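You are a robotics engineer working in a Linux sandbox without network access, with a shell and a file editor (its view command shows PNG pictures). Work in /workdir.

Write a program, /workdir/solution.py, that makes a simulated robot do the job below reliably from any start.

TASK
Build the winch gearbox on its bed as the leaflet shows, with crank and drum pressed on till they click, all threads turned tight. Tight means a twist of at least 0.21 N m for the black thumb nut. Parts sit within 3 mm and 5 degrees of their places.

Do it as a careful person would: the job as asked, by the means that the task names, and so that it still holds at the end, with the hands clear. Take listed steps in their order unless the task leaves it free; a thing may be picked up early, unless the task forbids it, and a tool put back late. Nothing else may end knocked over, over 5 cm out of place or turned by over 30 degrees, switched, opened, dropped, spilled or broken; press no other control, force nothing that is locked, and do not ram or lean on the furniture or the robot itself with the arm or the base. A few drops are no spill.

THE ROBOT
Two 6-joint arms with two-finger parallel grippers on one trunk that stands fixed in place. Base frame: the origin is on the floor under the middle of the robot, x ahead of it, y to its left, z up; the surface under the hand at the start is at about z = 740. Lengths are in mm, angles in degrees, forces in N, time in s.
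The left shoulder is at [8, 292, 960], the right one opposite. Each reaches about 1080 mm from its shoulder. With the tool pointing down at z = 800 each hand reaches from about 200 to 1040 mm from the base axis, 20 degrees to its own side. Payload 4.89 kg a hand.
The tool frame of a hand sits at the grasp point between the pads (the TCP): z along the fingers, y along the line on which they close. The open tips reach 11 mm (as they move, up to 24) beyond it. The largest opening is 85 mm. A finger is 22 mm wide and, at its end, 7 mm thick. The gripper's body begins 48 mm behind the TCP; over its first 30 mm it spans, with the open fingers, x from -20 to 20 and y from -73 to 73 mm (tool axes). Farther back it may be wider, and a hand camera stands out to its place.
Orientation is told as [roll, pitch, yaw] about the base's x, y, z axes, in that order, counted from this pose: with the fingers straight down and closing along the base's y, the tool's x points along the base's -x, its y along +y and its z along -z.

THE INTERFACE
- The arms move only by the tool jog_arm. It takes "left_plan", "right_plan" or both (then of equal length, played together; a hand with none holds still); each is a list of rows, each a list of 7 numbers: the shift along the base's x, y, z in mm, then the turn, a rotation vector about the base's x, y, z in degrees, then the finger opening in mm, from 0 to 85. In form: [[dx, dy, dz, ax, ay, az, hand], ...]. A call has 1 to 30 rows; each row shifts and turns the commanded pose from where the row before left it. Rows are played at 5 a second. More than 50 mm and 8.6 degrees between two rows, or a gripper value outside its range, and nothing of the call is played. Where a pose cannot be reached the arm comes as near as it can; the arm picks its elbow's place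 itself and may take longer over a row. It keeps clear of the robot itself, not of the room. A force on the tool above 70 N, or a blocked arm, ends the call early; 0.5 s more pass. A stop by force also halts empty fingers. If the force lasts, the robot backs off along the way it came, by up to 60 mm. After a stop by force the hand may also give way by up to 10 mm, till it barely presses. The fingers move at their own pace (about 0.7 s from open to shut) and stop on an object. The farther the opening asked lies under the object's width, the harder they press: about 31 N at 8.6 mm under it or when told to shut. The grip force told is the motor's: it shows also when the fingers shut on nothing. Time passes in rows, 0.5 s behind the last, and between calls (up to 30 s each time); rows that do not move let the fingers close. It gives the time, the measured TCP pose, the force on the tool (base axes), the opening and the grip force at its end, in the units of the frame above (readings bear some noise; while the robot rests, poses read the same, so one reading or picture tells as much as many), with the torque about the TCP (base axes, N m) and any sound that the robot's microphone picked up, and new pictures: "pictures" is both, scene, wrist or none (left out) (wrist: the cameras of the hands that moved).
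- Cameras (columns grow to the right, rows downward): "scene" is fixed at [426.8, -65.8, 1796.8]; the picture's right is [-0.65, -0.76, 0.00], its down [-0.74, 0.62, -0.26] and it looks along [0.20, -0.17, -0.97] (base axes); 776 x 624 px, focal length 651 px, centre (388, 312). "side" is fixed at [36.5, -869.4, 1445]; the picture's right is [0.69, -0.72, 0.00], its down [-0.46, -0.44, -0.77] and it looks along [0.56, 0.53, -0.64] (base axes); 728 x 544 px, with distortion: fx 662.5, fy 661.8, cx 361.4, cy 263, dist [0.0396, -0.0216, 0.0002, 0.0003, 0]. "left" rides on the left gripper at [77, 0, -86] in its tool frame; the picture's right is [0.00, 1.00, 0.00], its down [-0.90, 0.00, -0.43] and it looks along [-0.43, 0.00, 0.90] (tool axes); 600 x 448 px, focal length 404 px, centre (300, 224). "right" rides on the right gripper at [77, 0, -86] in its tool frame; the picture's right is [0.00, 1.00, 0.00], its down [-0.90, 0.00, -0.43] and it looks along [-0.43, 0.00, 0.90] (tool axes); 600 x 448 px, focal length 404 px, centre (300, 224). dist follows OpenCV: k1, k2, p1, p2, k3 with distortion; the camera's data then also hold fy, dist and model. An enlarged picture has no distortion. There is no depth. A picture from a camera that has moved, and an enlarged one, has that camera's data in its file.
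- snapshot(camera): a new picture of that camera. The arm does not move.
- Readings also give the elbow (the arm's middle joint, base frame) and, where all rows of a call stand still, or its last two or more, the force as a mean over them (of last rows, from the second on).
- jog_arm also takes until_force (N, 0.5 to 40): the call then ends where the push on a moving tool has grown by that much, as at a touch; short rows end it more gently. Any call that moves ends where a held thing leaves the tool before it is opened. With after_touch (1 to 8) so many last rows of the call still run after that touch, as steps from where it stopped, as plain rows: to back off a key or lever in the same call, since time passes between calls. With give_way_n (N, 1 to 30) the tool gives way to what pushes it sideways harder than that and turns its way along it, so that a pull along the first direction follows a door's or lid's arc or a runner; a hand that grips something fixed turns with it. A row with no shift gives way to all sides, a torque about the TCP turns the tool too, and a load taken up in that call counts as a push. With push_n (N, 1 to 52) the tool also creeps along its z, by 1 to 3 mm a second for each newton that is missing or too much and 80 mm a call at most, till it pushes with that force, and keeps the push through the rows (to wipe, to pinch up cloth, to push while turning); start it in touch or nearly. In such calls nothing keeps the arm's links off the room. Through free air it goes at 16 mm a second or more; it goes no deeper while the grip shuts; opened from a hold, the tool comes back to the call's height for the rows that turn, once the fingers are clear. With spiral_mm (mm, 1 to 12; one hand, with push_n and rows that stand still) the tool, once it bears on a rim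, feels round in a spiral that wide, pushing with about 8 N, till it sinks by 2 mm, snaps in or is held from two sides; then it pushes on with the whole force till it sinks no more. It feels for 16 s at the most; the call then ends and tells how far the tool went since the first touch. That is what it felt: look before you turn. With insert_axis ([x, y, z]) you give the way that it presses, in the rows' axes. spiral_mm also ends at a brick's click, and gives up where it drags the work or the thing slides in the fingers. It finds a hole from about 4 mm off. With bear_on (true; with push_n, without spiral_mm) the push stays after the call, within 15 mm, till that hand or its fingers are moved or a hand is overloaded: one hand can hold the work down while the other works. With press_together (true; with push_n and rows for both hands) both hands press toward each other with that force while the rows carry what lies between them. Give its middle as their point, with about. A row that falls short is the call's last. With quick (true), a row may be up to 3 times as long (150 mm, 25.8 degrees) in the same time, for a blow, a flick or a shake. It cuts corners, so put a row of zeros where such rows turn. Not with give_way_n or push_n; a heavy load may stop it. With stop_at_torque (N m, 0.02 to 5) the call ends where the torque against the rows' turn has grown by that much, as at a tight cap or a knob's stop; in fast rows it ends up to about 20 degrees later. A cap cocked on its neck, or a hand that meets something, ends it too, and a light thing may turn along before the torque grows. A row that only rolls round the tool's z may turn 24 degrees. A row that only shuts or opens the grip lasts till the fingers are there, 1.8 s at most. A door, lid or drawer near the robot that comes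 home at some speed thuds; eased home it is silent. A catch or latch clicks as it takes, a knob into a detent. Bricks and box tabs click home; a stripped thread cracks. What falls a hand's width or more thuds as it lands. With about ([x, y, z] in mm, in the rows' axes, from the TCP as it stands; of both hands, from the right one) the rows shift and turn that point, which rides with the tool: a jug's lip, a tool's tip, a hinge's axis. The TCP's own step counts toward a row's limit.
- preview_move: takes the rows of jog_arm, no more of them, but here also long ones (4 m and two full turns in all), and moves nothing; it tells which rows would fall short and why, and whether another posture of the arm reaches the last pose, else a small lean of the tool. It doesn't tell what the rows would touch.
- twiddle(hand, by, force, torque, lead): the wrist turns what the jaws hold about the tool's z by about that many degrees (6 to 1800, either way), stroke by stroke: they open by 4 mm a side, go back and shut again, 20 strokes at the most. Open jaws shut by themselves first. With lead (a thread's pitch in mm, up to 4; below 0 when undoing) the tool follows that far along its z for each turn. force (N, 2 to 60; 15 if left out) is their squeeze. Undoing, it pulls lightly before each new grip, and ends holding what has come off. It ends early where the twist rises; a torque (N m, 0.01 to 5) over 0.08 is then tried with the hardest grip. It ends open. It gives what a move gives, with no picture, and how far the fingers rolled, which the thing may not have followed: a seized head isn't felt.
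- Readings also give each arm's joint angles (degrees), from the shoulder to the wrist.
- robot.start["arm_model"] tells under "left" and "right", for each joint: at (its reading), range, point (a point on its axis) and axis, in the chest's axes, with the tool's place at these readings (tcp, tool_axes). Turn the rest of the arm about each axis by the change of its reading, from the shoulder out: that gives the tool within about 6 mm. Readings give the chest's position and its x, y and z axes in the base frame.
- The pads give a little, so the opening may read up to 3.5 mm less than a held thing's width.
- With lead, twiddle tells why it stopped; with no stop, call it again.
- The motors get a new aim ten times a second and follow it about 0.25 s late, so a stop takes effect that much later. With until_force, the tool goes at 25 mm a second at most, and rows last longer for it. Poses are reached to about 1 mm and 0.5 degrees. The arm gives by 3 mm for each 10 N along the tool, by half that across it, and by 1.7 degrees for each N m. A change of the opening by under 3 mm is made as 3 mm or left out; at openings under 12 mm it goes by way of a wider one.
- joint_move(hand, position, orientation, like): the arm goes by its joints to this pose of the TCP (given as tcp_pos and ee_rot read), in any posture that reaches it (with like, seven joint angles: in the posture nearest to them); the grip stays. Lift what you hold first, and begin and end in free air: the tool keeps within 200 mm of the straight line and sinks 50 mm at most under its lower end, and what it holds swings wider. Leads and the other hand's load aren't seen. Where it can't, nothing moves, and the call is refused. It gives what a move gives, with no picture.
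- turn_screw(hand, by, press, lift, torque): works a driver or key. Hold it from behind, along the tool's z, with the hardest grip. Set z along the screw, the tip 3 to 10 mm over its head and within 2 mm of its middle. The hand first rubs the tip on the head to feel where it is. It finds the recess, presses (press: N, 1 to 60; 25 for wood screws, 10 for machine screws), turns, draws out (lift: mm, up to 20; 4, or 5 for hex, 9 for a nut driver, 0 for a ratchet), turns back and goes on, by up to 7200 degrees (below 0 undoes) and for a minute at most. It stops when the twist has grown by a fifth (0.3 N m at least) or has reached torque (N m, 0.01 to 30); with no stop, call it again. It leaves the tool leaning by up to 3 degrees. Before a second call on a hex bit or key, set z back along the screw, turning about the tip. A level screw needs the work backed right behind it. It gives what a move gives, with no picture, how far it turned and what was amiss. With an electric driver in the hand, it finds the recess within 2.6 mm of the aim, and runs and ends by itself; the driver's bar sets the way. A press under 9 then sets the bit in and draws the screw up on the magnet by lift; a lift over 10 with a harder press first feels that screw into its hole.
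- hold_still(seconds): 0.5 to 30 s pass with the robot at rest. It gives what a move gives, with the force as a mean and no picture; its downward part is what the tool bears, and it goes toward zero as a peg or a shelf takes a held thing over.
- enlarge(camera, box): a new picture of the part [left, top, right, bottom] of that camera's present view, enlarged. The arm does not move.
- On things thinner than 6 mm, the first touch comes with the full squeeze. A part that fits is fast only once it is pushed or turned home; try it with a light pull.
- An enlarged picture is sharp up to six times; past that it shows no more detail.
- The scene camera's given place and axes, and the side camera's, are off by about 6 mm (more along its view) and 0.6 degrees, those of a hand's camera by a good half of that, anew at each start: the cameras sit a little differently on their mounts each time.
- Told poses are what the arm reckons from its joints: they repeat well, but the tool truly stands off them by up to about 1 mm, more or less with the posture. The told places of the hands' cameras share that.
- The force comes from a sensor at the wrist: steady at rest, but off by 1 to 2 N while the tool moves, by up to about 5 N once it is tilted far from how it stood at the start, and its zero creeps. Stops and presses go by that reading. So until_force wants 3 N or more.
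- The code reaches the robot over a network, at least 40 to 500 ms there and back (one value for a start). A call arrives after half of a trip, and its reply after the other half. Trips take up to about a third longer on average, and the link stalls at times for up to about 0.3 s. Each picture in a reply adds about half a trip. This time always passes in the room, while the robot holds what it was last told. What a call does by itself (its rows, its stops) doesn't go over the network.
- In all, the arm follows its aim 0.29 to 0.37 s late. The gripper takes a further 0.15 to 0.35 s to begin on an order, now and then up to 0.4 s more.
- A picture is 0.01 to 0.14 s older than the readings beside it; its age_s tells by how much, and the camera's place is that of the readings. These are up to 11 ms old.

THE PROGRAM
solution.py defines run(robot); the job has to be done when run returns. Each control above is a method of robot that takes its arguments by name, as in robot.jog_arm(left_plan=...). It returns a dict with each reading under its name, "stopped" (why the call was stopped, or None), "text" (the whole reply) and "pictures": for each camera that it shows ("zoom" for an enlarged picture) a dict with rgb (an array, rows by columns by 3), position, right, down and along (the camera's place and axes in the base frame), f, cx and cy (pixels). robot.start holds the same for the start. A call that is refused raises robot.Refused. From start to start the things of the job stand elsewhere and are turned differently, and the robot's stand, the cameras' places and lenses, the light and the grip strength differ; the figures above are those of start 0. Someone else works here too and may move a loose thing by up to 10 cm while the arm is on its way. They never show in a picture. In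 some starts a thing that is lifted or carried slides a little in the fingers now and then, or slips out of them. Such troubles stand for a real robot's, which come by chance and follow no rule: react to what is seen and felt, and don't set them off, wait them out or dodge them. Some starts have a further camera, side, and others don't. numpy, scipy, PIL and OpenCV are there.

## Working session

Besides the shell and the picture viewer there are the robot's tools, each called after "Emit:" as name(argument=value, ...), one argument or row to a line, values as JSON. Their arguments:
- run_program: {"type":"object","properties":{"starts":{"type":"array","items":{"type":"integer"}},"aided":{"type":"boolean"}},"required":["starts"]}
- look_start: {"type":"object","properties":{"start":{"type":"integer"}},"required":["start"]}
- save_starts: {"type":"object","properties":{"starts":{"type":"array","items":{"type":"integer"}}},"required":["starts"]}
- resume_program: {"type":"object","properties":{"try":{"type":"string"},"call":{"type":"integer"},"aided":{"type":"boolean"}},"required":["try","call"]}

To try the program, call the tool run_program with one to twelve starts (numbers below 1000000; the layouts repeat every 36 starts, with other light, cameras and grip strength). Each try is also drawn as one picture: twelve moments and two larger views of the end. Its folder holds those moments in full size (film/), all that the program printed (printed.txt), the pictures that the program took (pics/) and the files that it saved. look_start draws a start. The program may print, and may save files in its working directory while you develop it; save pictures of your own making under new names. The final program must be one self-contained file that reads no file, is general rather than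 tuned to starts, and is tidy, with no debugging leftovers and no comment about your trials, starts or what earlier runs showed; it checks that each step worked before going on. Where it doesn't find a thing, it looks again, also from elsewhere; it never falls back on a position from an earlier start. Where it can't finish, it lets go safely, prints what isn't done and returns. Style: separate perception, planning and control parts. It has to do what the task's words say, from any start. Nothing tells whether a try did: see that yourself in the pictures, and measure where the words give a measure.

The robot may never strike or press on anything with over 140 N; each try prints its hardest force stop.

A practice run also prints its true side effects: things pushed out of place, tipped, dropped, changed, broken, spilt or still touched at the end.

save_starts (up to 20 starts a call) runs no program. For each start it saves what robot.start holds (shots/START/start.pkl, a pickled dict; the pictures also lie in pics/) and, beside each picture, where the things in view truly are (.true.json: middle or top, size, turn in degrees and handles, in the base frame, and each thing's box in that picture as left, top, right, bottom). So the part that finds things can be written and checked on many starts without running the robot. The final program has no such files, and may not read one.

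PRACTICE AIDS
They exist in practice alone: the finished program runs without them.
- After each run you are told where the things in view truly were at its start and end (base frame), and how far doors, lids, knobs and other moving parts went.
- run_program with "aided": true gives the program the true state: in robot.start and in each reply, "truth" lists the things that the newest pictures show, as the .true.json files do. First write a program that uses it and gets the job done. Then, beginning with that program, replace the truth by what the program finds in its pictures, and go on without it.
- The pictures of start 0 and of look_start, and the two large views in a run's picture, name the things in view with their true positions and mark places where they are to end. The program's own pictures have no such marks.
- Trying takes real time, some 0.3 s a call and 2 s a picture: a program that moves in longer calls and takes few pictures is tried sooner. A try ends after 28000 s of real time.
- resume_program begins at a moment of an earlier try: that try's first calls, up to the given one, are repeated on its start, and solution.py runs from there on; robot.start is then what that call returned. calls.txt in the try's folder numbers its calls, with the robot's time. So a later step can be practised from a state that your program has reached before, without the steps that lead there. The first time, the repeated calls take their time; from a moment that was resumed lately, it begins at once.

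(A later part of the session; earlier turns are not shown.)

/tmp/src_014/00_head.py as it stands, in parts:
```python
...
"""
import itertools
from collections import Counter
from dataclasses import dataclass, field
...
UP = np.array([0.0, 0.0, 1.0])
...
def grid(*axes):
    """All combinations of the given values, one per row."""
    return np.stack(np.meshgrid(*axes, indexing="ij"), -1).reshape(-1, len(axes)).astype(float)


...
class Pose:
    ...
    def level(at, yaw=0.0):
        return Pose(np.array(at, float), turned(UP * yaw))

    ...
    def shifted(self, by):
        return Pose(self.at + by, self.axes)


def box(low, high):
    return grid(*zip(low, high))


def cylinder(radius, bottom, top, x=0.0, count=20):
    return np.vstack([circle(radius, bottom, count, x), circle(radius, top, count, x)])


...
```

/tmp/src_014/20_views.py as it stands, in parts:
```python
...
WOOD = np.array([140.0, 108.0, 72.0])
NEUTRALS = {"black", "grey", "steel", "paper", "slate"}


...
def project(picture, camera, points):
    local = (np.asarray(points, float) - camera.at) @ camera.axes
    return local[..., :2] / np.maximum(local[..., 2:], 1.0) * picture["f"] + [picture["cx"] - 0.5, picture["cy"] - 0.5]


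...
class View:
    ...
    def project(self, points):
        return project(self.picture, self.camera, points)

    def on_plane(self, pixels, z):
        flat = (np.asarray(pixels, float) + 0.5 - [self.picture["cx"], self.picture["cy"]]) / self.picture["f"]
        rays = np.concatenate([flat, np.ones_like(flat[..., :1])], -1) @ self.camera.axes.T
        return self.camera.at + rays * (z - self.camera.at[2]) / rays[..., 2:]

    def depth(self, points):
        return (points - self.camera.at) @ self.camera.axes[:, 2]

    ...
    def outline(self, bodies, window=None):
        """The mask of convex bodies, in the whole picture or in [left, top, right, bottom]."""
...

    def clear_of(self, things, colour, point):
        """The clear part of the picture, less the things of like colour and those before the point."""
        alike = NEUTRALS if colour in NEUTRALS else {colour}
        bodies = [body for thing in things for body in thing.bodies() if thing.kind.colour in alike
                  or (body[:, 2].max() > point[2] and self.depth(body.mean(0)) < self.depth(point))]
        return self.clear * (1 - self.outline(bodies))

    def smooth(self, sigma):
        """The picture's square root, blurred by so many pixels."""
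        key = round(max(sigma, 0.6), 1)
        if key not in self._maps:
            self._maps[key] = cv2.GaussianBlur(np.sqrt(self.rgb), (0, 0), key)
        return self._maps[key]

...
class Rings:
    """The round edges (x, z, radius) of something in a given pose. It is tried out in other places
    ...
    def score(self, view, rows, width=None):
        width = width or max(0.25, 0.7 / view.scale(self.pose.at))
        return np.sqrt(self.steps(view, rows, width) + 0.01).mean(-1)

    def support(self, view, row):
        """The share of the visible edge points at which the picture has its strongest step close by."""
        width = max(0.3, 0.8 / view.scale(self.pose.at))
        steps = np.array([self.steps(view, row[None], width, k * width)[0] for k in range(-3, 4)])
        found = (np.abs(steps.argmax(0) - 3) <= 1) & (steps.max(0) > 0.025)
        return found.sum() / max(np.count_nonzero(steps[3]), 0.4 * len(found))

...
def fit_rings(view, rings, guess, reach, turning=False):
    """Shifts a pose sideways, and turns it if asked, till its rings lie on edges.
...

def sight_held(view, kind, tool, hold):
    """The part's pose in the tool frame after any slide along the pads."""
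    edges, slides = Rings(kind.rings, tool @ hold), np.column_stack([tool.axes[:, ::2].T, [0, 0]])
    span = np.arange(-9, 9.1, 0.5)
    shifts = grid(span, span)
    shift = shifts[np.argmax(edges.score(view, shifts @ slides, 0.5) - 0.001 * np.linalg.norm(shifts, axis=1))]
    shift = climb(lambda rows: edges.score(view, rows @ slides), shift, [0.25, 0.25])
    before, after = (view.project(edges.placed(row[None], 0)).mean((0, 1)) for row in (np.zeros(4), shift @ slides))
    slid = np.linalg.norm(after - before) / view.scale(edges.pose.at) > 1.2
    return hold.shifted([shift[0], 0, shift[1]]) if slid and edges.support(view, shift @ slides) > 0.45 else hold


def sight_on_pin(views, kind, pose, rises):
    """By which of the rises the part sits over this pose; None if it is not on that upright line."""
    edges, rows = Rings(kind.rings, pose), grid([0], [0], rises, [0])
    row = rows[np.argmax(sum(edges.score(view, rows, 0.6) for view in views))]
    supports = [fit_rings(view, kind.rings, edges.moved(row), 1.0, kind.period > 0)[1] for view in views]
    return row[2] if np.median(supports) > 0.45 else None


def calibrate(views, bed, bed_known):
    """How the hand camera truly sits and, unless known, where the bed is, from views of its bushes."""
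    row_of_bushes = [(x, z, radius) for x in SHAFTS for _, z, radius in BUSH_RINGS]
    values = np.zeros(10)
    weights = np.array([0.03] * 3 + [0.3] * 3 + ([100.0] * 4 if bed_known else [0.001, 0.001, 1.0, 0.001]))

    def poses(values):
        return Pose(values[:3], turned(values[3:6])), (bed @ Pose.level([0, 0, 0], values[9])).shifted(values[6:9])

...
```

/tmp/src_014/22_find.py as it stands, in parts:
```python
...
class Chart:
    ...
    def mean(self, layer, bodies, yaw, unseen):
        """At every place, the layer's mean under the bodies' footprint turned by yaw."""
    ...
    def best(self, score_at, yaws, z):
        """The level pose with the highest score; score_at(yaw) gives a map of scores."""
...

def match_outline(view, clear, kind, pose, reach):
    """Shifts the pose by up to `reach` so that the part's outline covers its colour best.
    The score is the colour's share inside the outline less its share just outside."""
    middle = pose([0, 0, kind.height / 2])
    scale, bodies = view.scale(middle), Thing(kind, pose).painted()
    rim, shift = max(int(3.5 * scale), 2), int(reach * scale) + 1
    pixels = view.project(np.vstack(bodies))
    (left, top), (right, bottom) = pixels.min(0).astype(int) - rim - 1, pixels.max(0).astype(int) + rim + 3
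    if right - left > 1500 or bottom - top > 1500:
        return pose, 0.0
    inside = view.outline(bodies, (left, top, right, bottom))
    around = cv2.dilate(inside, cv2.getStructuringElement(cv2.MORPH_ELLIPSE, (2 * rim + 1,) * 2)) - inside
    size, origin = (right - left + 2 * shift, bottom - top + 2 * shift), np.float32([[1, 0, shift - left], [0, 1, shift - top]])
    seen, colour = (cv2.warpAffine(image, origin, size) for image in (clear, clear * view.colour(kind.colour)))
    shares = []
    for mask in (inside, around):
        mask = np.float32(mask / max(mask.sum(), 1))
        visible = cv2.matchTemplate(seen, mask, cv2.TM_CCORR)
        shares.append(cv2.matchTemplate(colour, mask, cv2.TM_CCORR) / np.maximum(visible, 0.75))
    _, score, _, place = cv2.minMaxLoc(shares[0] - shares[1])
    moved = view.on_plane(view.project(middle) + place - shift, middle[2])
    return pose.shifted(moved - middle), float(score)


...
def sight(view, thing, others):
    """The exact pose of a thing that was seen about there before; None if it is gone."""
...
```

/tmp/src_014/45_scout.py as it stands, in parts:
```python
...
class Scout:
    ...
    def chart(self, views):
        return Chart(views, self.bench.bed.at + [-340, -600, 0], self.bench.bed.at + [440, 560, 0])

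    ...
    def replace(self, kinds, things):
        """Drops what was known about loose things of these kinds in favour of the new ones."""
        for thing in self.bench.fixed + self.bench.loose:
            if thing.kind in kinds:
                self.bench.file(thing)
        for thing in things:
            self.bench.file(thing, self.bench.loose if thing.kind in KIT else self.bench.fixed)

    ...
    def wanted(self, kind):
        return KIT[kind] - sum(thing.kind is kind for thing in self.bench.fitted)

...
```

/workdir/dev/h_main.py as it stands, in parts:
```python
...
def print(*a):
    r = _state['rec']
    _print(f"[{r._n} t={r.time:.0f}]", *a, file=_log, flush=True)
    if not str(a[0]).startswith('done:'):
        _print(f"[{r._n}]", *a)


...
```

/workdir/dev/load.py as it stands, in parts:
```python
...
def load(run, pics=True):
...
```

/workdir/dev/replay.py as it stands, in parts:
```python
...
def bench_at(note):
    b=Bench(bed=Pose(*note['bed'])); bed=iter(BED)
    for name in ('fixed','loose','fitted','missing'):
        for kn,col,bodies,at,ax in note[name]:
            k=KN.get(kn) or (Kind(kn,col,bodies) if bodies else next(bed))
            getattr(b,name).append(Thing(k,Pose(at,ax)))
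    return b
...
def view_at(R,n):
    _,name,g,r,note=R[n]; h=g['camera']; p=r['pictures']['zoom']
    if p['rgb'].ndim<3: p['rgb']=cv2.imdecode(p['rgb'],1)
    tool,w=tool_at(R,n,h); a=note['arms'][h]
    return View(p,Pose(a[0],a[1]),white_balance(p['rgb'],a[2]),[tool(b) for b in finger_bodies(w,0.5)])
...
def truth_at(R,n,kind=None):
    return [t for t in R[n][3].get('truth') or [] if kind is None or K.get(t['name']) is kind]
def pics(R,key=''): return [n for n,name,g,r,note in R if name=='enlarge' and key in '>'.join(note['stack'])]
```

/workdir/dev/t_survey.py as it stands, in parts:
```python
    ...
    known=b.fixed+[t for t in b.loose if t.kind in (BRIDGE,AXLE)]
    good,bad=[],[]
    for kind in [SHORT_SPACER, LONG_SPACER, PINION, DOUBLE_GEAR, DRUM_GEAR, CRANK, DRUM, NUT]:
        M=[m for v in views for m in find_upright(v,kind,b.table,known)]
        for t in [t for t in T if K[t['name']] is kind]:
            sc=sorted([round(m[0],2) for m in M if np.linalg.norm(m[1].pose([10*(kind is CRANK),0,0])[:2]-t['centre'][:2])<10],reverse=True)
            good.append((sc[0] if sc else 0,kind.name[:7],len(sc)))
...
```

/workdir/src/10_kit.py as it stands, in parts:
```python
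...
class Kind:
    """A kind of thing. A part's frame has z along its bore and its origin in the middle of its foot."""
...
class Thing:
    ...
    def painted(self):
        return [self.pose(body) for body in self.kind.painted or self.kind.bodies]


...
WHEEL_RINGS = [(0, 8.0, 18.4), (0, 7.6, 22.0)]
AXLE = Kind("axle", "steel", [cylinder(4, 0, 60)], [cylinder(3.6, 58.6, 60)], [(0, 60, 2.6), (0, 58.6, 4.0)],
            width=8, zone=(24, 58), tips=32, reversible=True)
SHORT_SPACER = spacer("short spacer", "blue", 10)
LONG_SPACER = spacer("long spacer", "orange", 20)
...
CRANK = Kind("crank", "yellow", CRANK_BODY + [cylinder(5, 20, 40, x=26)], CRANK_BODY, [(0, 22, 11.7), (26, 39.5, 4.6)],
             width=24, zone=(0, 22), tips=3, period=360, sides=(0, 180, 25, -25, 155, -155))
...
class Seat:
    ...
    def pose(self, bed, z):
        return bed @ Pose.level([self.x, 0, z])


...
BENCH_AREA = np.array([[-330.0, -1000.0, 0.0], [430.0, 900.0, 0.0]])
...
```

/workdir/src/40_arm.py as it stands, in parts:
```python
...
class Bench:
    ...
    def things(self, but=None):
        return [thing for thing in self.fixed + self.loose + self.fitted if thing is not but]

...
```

View /workdir/dev/t.png

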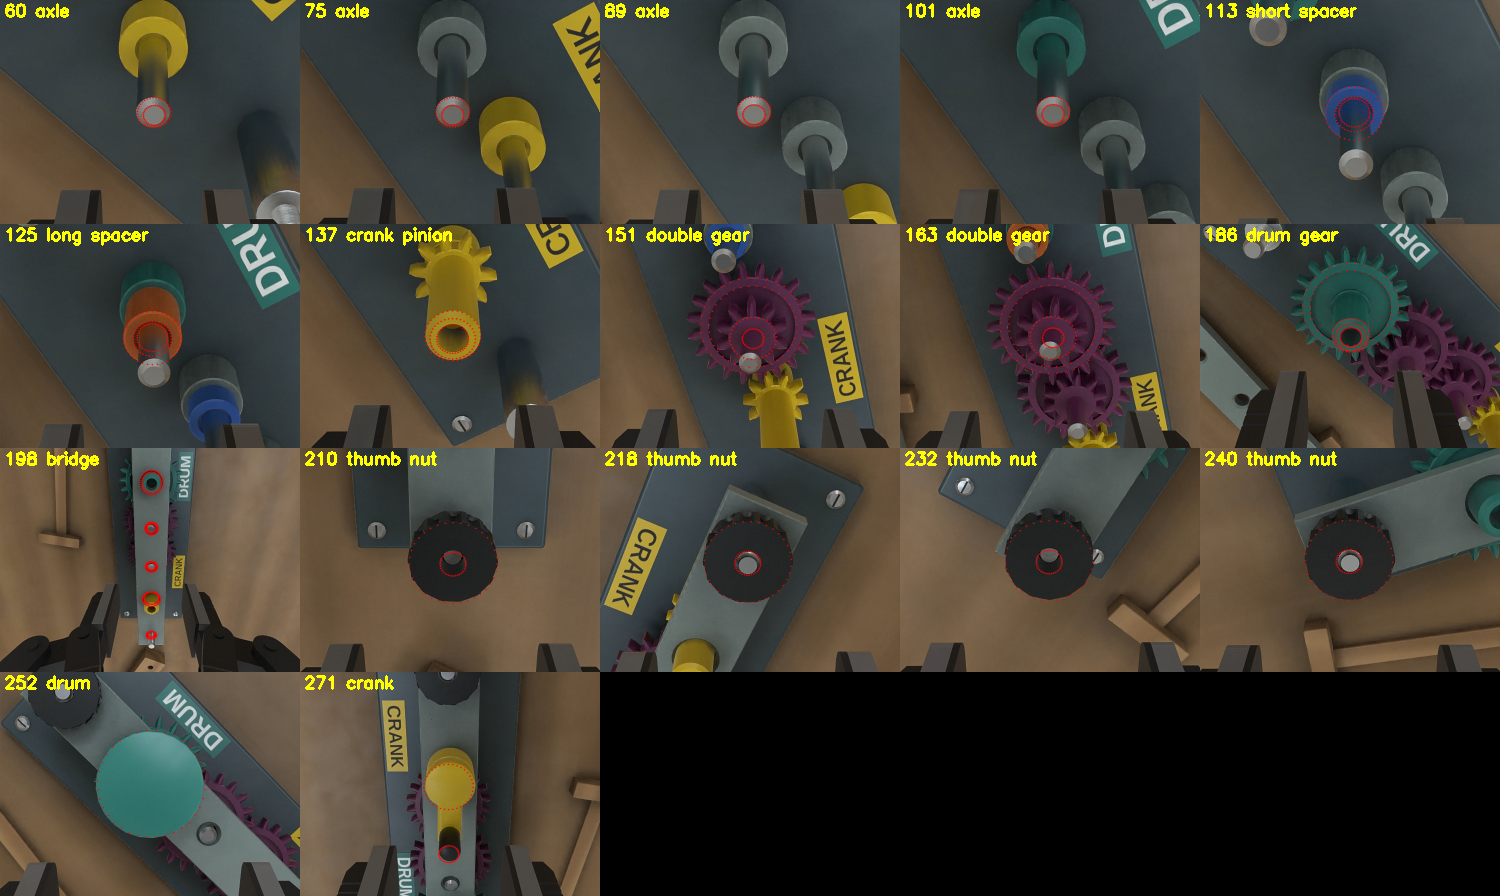

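```bash
cd /workdir && python3 - <<'E'
p='src/20_views.py'; s=open(p).read()
a=s.index('def sight_held'); b=s.index('def calibrate(')
new='''def sight_on_pin(views, kind, pose, rises):
    """By which of the rises the part sits over this pose; None if it is not on that upright line."""
    edges, play, supports = Rings(kind.rings, pose), np.arange(-1.2, 1.3, 0.4), []
    for rise in rises:
        rows = grid(play, play, [rise], np.arange(-9, 10, 3) if kind is CRANK else [0])
        row = rows[np.argmax(sum(edges.score(view, rows) for view in views))]
        supports.append(np.mean([edges.support(view, row) for view in views]) - 0.05 * np.linalg.norm(row[:2]))
    return rises[np.argmax(supports)] if max(supports) > 0.42 else None


'''
s=s[:a]+new+s[b:]; open(p,'w').write(s)
E
cd dev; cat > t_seat.py <<'E'
from replay import *
from collections import defaultdict
out=defaultdict(list)
for d in sorted(sum([glob.glob('/workdir/runs/'+a+'*') for a in sys.argv[1:]],[])):
    run=d.split('/')[-1]; R=load(run,False); groups=[]; last=-9
    for n in pics(R,'height_on_pin'):
        if R[n][4]['stack'][-2]=='height_on_pin': groups.append([n])
        else: groups[-1].append(n)
    for g in groups:
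        n=g[0]; b=bench_at(R[n][4]); t=b.fitted[-1]; vs=[view_at(R,k) for k in g]
        T=truth_at(R,n,t.kind)
        tr=min(T,key=lambda x:np.linalg.norm(np.array(x['centre'])-t.middle)) if T else None
        true=tr['foot_top_z'][0]-t.pose.at[2] if tr and tr['tilt']<10 and np.linalg.norm((np.array(tr['centre'])-t.middle)[:2])<14 else np.nan
        r=sight_on_pin(vs,t.kind,t.pose,np.arange(-10,22,1.0))
        out[t.kind.name,len(g)].append((np.nan if r is None else r,true,run,n))
for k,v in sorted(out.items()):
    a=np.array([x[:2] for x in v]); e=a[:,0]-a[:,1]
    print(k,len(v),'err',np.nanmin(np.append(e,0)).round(1),np.nanmax(np.append(e,0)).round(1),[(x[2][4:],x[3],x[0],round(x[1],1)) for x in v if not abs(x[0]-x[1])<2.6])
E
python3 t_seat.py 014
```

```text
('axle', 1) 44 err -5.0 1.1 [('start0', 60, np.float64(-5.0), np.float64(-0.0)), ('start0', 74, np.float64(-3.0), np.float64(-0.0)), ('start0', 86, np.float64(-3.0), np.float64(-0.0)), ('start1', 72, np.float64(-4.0), np.float64(0.4)), ('start12', 60, np.float64(-3.0), np.float64(0.0)), ('start12', 73, np.float64(-3.0), np.float64(0.0)), ('start15', 72, np.float64(-3.0), np.float64(-0.1)), ('start15', 84, np.float64(-3.0), np.float64(-0.1)), ('start16', 72, np.float64(-4.0), np.float64(-0.1)), ('start16', 96, np.float64(-3.0), np.float64(-0.1)), ('start18', 62, np.float64(-4.0), np.float64(0.3)), ('start18', 92, np.float64(-4.0), np.float64(0.3)), ('start6', 75, np.float64(-4.0), np.float64(-0.2)), ('start8', 60, np.float64(-3.0), np.float64(0.1)), ('start8', 98, np.float64(-3.0), np.float64(0.1))]
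('bridge', 1) 5 err -1.3 0.1 []
('crank', 1) 2 err 0.0 2.1 []
('crank', 4) 2 err 0.0 0.0 [('start1', 249, nan, nan), ('start18', 309, nan, nan)]
('crank pinion', 1) 9 err -1.4 3.0 [('start26', 174, np.float64(3.0), np.float64(0.0))]
('double gear', 1) 10 err -1.4 0.9 []
('double gear', 4) 6 err -0.3 0.1 []
('drum', 1) 4 err -1.8 1.1 []
('drum gear', 1) 6 err -2.3 0.0 []
('long spacer', 1) 9 err -1.1 0.2 []
('short spacer', 1) 9 err -3.0 1.1 [('start26', 139, np.float64(-3.0), np.float64(0.0))]
('thumb nut', 1) 17 err -0.8 2.7 [('start18', 262, np.float64(2.0), np.float64(-0.7))]
('thumb nut', 4) 1 err -0.1 0.0 []
```

```bash
cd /workdir/dev && cat > t_axle.py <<'E'
from replay import *
res=[]
for d in sorted(glob.glob('/workdir/runs/01[34]*')):
    run=d.split('/')[-1]; R=load(run,False)
    for n in pics(R,'pick'):
        b=bench_at(R[n][4]); t=b.missing[-1]
        if t.kind is not AXLE: continue
        v=view_at(R,n); T=truth_at(R,n,AXLE)
        tr=min(T,key=lambda x:np.linalg.norm(np.array(x['centre'])-t.middle)) if T else None
        p,s=fit_rings(v,AXLE.rings,t.pose,9.0); old=sight(v,t,b.things())
        res.append((run,n,s,np.linalg.norm(p.at-old.at) if old else -1,np.linalg.norm((t.pose.at[:2]-tr['centre'][:2])) if tr else -1, tr and tr['tilt']))
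a=np.array([r[2:5] for r in res]); print(len(a),np.percentile(a,[0,10,50,90,100],axis=0))
print([r for r in res if r[2]<0.65 or abs(r[3])>0.3])
E
python3 t_axle.py
```

```text
73 [[  0.01  -1.     0.19]
 [  0.15  -1.     0.78]
 [  0.62   0.02   1.76]
 [  0.79   9.17 308.29]
 [  0.85   9.67 577.88]]
[('013_start3', 62, np.float64(0.5416666666666666), np.float64(8.865636283418027), np.float64(3.0005173573356894), 0), ('013_start3', 74, np.float64(0.5972222222222222), np.float64(9.08699107677907), np.float64(3.0219878858283695), 0), ('013_start3', 86, np.float64(0.5416666666666666), np.float64(8.94781230109473), np.float64(3.0441419611229663), 0), ('014_start0', 119, np.float64(0.041666666666666664), -1, np.float64(577.8839955811161), 0), ('014_start0', 125, np.float64(0.027777777777777776), -1, np.float64(463.73225132378394), 0), ('014_start0', 151, np.float64(0.027777777777777776), -1, np.float64(389.5172988909345), 0), ('014_start0', 157, np.float64(0.041666666666666664), -1, np.float64(378.2322475486595), 0), ('014_start0', 183, np.float64(0.1111111111111111), -1, np.float64(577.8839955811161), 0), ('014_start0', 189, np.float64(0.013888888888888888), -1, np.float64(463.8290503609922), 0), ('014_start0', 215, np.float64(0.041666666666666664), -1, np.float64(389.5172988909345), 0), ('014_start0', 241, np.float64(0.013888888888888888), -1, np.float64(390.3341028769605), 0), ('014_start1', 62, np.float64(0.625), np.float64(9.668071974810465), np.float64(2.980026272207247), 0), ('014_start1', 74, np.float64(0.5416666666666666), np.float64(9.643816894995085), np.float64(2.194861632004983), 0), ('014_start1', 86, np.float64(0.625), np.float64(9.548170429662992), np.float64(2.4555060310435604), 0), ('014_start11', 63, np.float64(0.5277777777777778), np.float64(9.563888483593873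), np.float64(1.9899707341381105), 0), ('014_start11', 87, np.float64(0.4444444444444444), np.float64(5.236270078315957), np.float64(28.540811660734803), 0), ('014_start11', 98, np.float64(0.3888888888888889), -1, np.float64(1.0607123115739219), 90), ('014_start11', 104, np.float64(0.4444444444444444), -1, np.float64(3.0600808576370793), 90), ('014_start11', 110, np.float64(0.4305555555555556), -1, np.float64(3.0600808576370793), 90), ('014_start11', 116, np.float64(0.4027777777777778), -1, np.float64(3.0600808576370793), 90), ('014_start11', 122, np.float64(0.4722222222222222), -1, np.float64(3.0600808576370793), 90), ('014_start11', 128, np.float64(0.4166666666666667), -1, np.float64(3.0600808576370793), 90), ('014_start11', 134, np.float64(0.4305555555555556), -1, np.float64(3.0600808576370793), 90), ('014_start15', 62, np.float64(0.5694444444444444), np.float64(9.504443203182785), np.float64(1.8302382697041744), 0), ('014_start15', 74, np.float64(0.5), np.float64(9.467153000056156), np.float64(1.5679156163080123), 0), ('014_start15', 86, np.float64(0.5555555555555556), np.float64(9.387874753967186), np.float64(1.3900471035814512), 0), ('014_start16', 62, np.float64(0.5416666666666666), np.float64(9.022422468168593), np.float64(0.8962672497577729), 0), ('014_start16', 74, np.float64(0.5416666666666666), np.float64(9.031326064212422), np.float64(0.18799776418069458), 0), ('014_start16', 86, np.float64(0.5), np.float64(9.185103949364255), np.float64(0.6270917951437539), 0), ('014_start18', 64, np.float64(0.3333333333333333), np.float64(8.0358139451361), np.float64(0.9193936653978989), 0), ('014_start18', 79, np.float64(0.4166666666666667), np.float64(8.471830776809039), np.float64(0.7655732333444295), 0), ('014_start18', 94, np.float64(0.375), np.float64(8.424016869774828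), np.float64(1.2747545803932987), 0), ('014_start26', 74, np.float64(0.5416666666666666), np.float64(8.02509936511147), np.float64(1.3422542572406673), 0), ('014_start26', 86, np.float64(0.5), np.float64(7.962128581500378), np.float64(1.3433536072911696), 0), ('014_start8', 62, np.float64(0.375), np.float64(7.71852056638723), np.float64(2.8019094864886713), 0), ('014_start8', 75, np.float64(0.2916666666666667), np.float64(7.731491960574034), np.float64(3.6437598459343445), 0), ('014_start8', 87, np.float64(0.2916666666666667), np.float64(7.942823125661109), np.float64(3.5231225486067195), 0)]
```

```bash
cd /workdir && python3 - <<'E'
p='src/20_views.py'; s=open(p).read()
a=s.index('    def clear_of('); b=s.index('    def smooth(')
new='''    def less(self, things, within=None):
        """This view with the things blanked out, and with all beyond the body `within`."""
        view = copy.copy(self)
        view.clear = self.clear * (1 - self.outline([body for thing in things for body in thing.bodies()]))
        if within is not None:
            view.clear *= self.outline([within])
        return view

    def less_misleading(self, things, part):
        """This view less the things that look like the part or stand before it."""
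        alike = LOOK_ALIKES.get(part.kind.colour, {part.kind.colour})
        hidden = [body for thing in things for body in thing.bodies() if thing.kind.colour in alike
                  or (body[:, 2].max() > part.middle[2] and self.depth(body.mean(0)) < self.depth(part.middle))]
        return self.less([Thing(Kind("hidden", "", hidden), Pose(np.zeros(3)))])

'''
s=s[:a]+new+s[b:]
s=s.replace('''NEUTRALS = {"black", "grey", "steel", "paper", "slate"}
''','''PALE = {"grey", "steel", "paper"}
LOOK_ALIKES = {"black": PALE | {"black", "slate"}, "grey": PALE, "steel": PALE}
''')
open(p,'w').write(s)

p='src/00_head.py'; s=open(p).read()
s=s.replace("import itertools\n","import copy\nimport itertools\n"); open(p,'w').write(s)

p='src/10_kit.py'; s=open(p).read()
s=s.replace('''AXLE = Kind("axle", "steel", [cylinder(4, 0, 60)], [cylinder(3.6, 58.6, 60)], [(0, 60, 2.6), (0, 58.6, 4.0)],
            width=8, zone=(24, 58), tips=32, reversible=True)
''','''AXLE = Kind("axle", "steel", [cylinder(4, 0, 60)], rings=[(0, 60, 2.6), (0, 58.6, 4.0)],
            width=8, zone=(24, 58), tips=32, reversible=True)
AXLE_END = Kind("axle end", "steel", [cylinder(3.6, 58.6, 60)])
''')
open(p,'w').write(s)

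p='src/22_find.py'; s=open(p).read()
a=s.index('def match_outline'); 
new='''def match_outline(view, kind, pose, reach):
    """Shifts the pose by up to `reach` so that the part's outline covers its colour best.
    The score is the colour's share inside the outline less its share just outside."""
    bodies = Thing(kind, pose).painted()
    middle = np.vstack(bodies).mean(0)
    scale, pixels = view.scale(middle), view.project(np.vstack(bodies))
    rim, shift = max(int(3.5 * scale), 2), int(reach * scale) + 1
    (left, top), (right, bottom) = pixels.min(0).astype(int) - rim - 1, pixels.max(0).astype(int) + rim + 3
    if right - left > 1500 or bottom - top > 1500:
        return pose, 0.0
    inside = view.outline(bodies, (left, top, right, bottom))
    around = cv2.dilate(inside, disc(rim)) - inside
    size, origin = (right - left + 2 * shift, bottom - top + 2 * shift), np.float32([[1, 0, shift - left], [0, 1, shift - top]])
    seen, colour = (cv2.warpAffine(image, origin, size) for image in (view.clear, view.colour(kind.colour)))
    colour = seen * (cv2.morphologyEx(colour, cv2.MORPH_CLOSE, disc(4 * scale)) if kind.colour not in PALE else colour)
    shares = []
    for mask in (inside, around):
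        mask = np.float32(mask / max(mask.sum(), 1))
        visible = cv2.matchTemplate(seen, mask, cv2.TM_CCORR)
        shares.append(cv2.matchTemplate(colour, mask, cv2.TM_CCORR) / np.maximum(visible, 0.75))
    _, score, _, place = cv2.minMaxLoc(shares[0] - shares[1])
    moved = view.on_plane(view.project(middle) + place - shift, middle[2])
    return pose.shifted(moved - middle), float(score)


def disc(radius):
    return cv2.getStructuringElement(cv2.MORPH_ELLIPSE, (2 * int(radius) + 1,) * 2)


def colour_spots(view, kind, table):
    """Pixels in the middle of patches of the part's colour that are about its size."""
    radius = min(np.linalg.norm(kind.bodies[0][0, :2]), 15.0)
    size = radius * view.scale(view.on_plane(np.array(view.shape[::-1]) / 2, table))
    colour = view.clear * view.colour(kind.colour)
    dense = cv2.GaussianBlur(colour, (0, 0), 0.8 * size) - cv2.GaussianBlur(colour, (0, 0), 2.5 * size)
    peaks = (dense >= cv2.dilate(dense, np.ones((int(2 * size) + 1,) * 2))) & (dense > 0.1)
    rows, columns = np.nonzero(peaks)
    return np.column_stack([columns, rows])[np.argsort(-dense[rows, columns])[:8]]


def find_upright(view, kind, table):
    """Places in this view where such a part may stand, with their scores."""
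    found = []
    for pixel in colour_spots(view, kind, table):
        pose = Pose.level(view.on_plane(pixel, table + kind.height / 2) - UP * kind.height / 2)
        for turns, reach in ((np.arange(0, 360, 20), 14), (np.arange(-12, 13, 4), 3)):
            pose, score = max((match_outline(view, kind, pose @ Pose.level([0, 0, 0], turn), reach)
                               for turn in (turns if kind.period else [0])), key=lambda match: match[1])
        if score > 0.55:
            found.append((score, Thing(kind, pose)))
    return found


def find_parts(views, wanted, table):
    """The best places for so many standing parts of each kind, no two on one spot."""
    matches = [match for kind in wanted for view in views for match in find_upright(view, kind, table)]
    found = []
    for _, thing in sorted(matches, key=lambda match: -match[0]):
        apart = all(np.linalg.norm((other.pose.at - thing.pose.at)[:2]) > 24 for other in found)
        if apart and sum(other.kind is thing.kind for other in found) < wanted[thing.kind]:
            found.append(thing)
    return found


def find_bare_spots(chart, table):
    """Places with bare bench top all round."""
    wood, seen = chart.colour("wood", table)
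    size = 2 * int(45 / chart.step) + 1
    bare = cv2.blur(wood * seen, (size, size), borderType=cv2.BORDER_CONSTANT) > 0.88
    return grid(chart.xs[::6], chart.ys[::6], [table])[bare[::6, ::6].ravel()]


def sight(view, thing, others):
    """The exact pose of a thing that was seen about there before; None if it is gone."""
    kind = thing.kind
    shape = AXLE_END if kind is AXLE and thing.upright else kind
    pose, score = match_outline(view.less_misleading(others, thing), shape, thing.pose, 12)
    if not thing.upright:
        return thing.pose if score > 0.35 and np.linalg.norm(pose.at - thing.pose.at) < 6 else None
    for guess, reach in [(pose, 3.0)] * (score > 0.4) + [(thing.pose, 8.0)]:
        pose, support = fit_rings(view, kind.rings, guess, reach, kind.period > 0)
        if support > 0.55:
            return pose
    return None
'''
s=s[:a]+new; open(p,'w').write(s)
E
cd dev; python3 - <<'E'
s=open('t_survey.py').read()
s=s.replace("    good,bad=[],[]\n","    good,bad=[],[]; views=[v.less(known,b.bed.at+box(*BENCH_AREA)) for v in views]\n").replace("find_upright(v,kind,b.table,known)","find_upright(v,kind,b.table)")
s=s.replace("round(m[0],2)","round(float(m[0]),2)")
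open('t_survey.py','w').write(s)
E
time python3 t_survey.py 014
```

```text
014_start0 weakest [(0.76, 'crank p', 3), (0.76, 'short s', 1), (0.8, 'thumb n', 1)] false []
014_start1 weakest [(0.76, 'short s', 2), (0.8, 'crank p', 2), (0.82, 'thumb n', 3)] false []
014_start11 weakest [(0.72, 'thumb n', 3), (0.73, 'thumb n', 1), (0.75, 'short s', 2)] false []
014_start12 weakest [(0.68, 'short s', 1), (0.78, 'crank p', 2), (0.8, 'long sp', 2)] false []
014_start14 weakest [(0.72, 'thumb n', 1), (0.73, 'crank', 1), (0.73, 'short s', 4)] false []
014_start15 weakest [(0.72, 'short s', 1), (0.74, 'crank', 1), (0.78, 'thumb n', 2)] false []
014_start16 weakest [(0.73, 'short s', 2), (0.82, 'thumb n', 2), (0.83, 'crank', 2)] false []
014_start18 weakest [(0.71, 'short s', 3), (0.77, 'thumb n', 1), (0.8, 'crank', 1)] false []
014_start26 weakest [(0.75, 'thumb n', 2), (0.77, 'short s', 2), (0.82, 'crank', 2)] false []
014_start5 weakest [(0.73, 'short s', 2), (0.8, 'thumb n', 2), (0.82, 'crank p', 4)] false []
014_start6 weakest [(0.69, 'short s', 2), (0.78, 'thumb n', 2), (0.79, 'crank p', 3)] false []
014_start8 weakest [(0.75, 'short s', 2), (0.76, 'thumb n', 1), (0.78, 'thumb n', 2)] false []
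real	0m31.138s
user	0m30.419s
sys	0m0.652s
```

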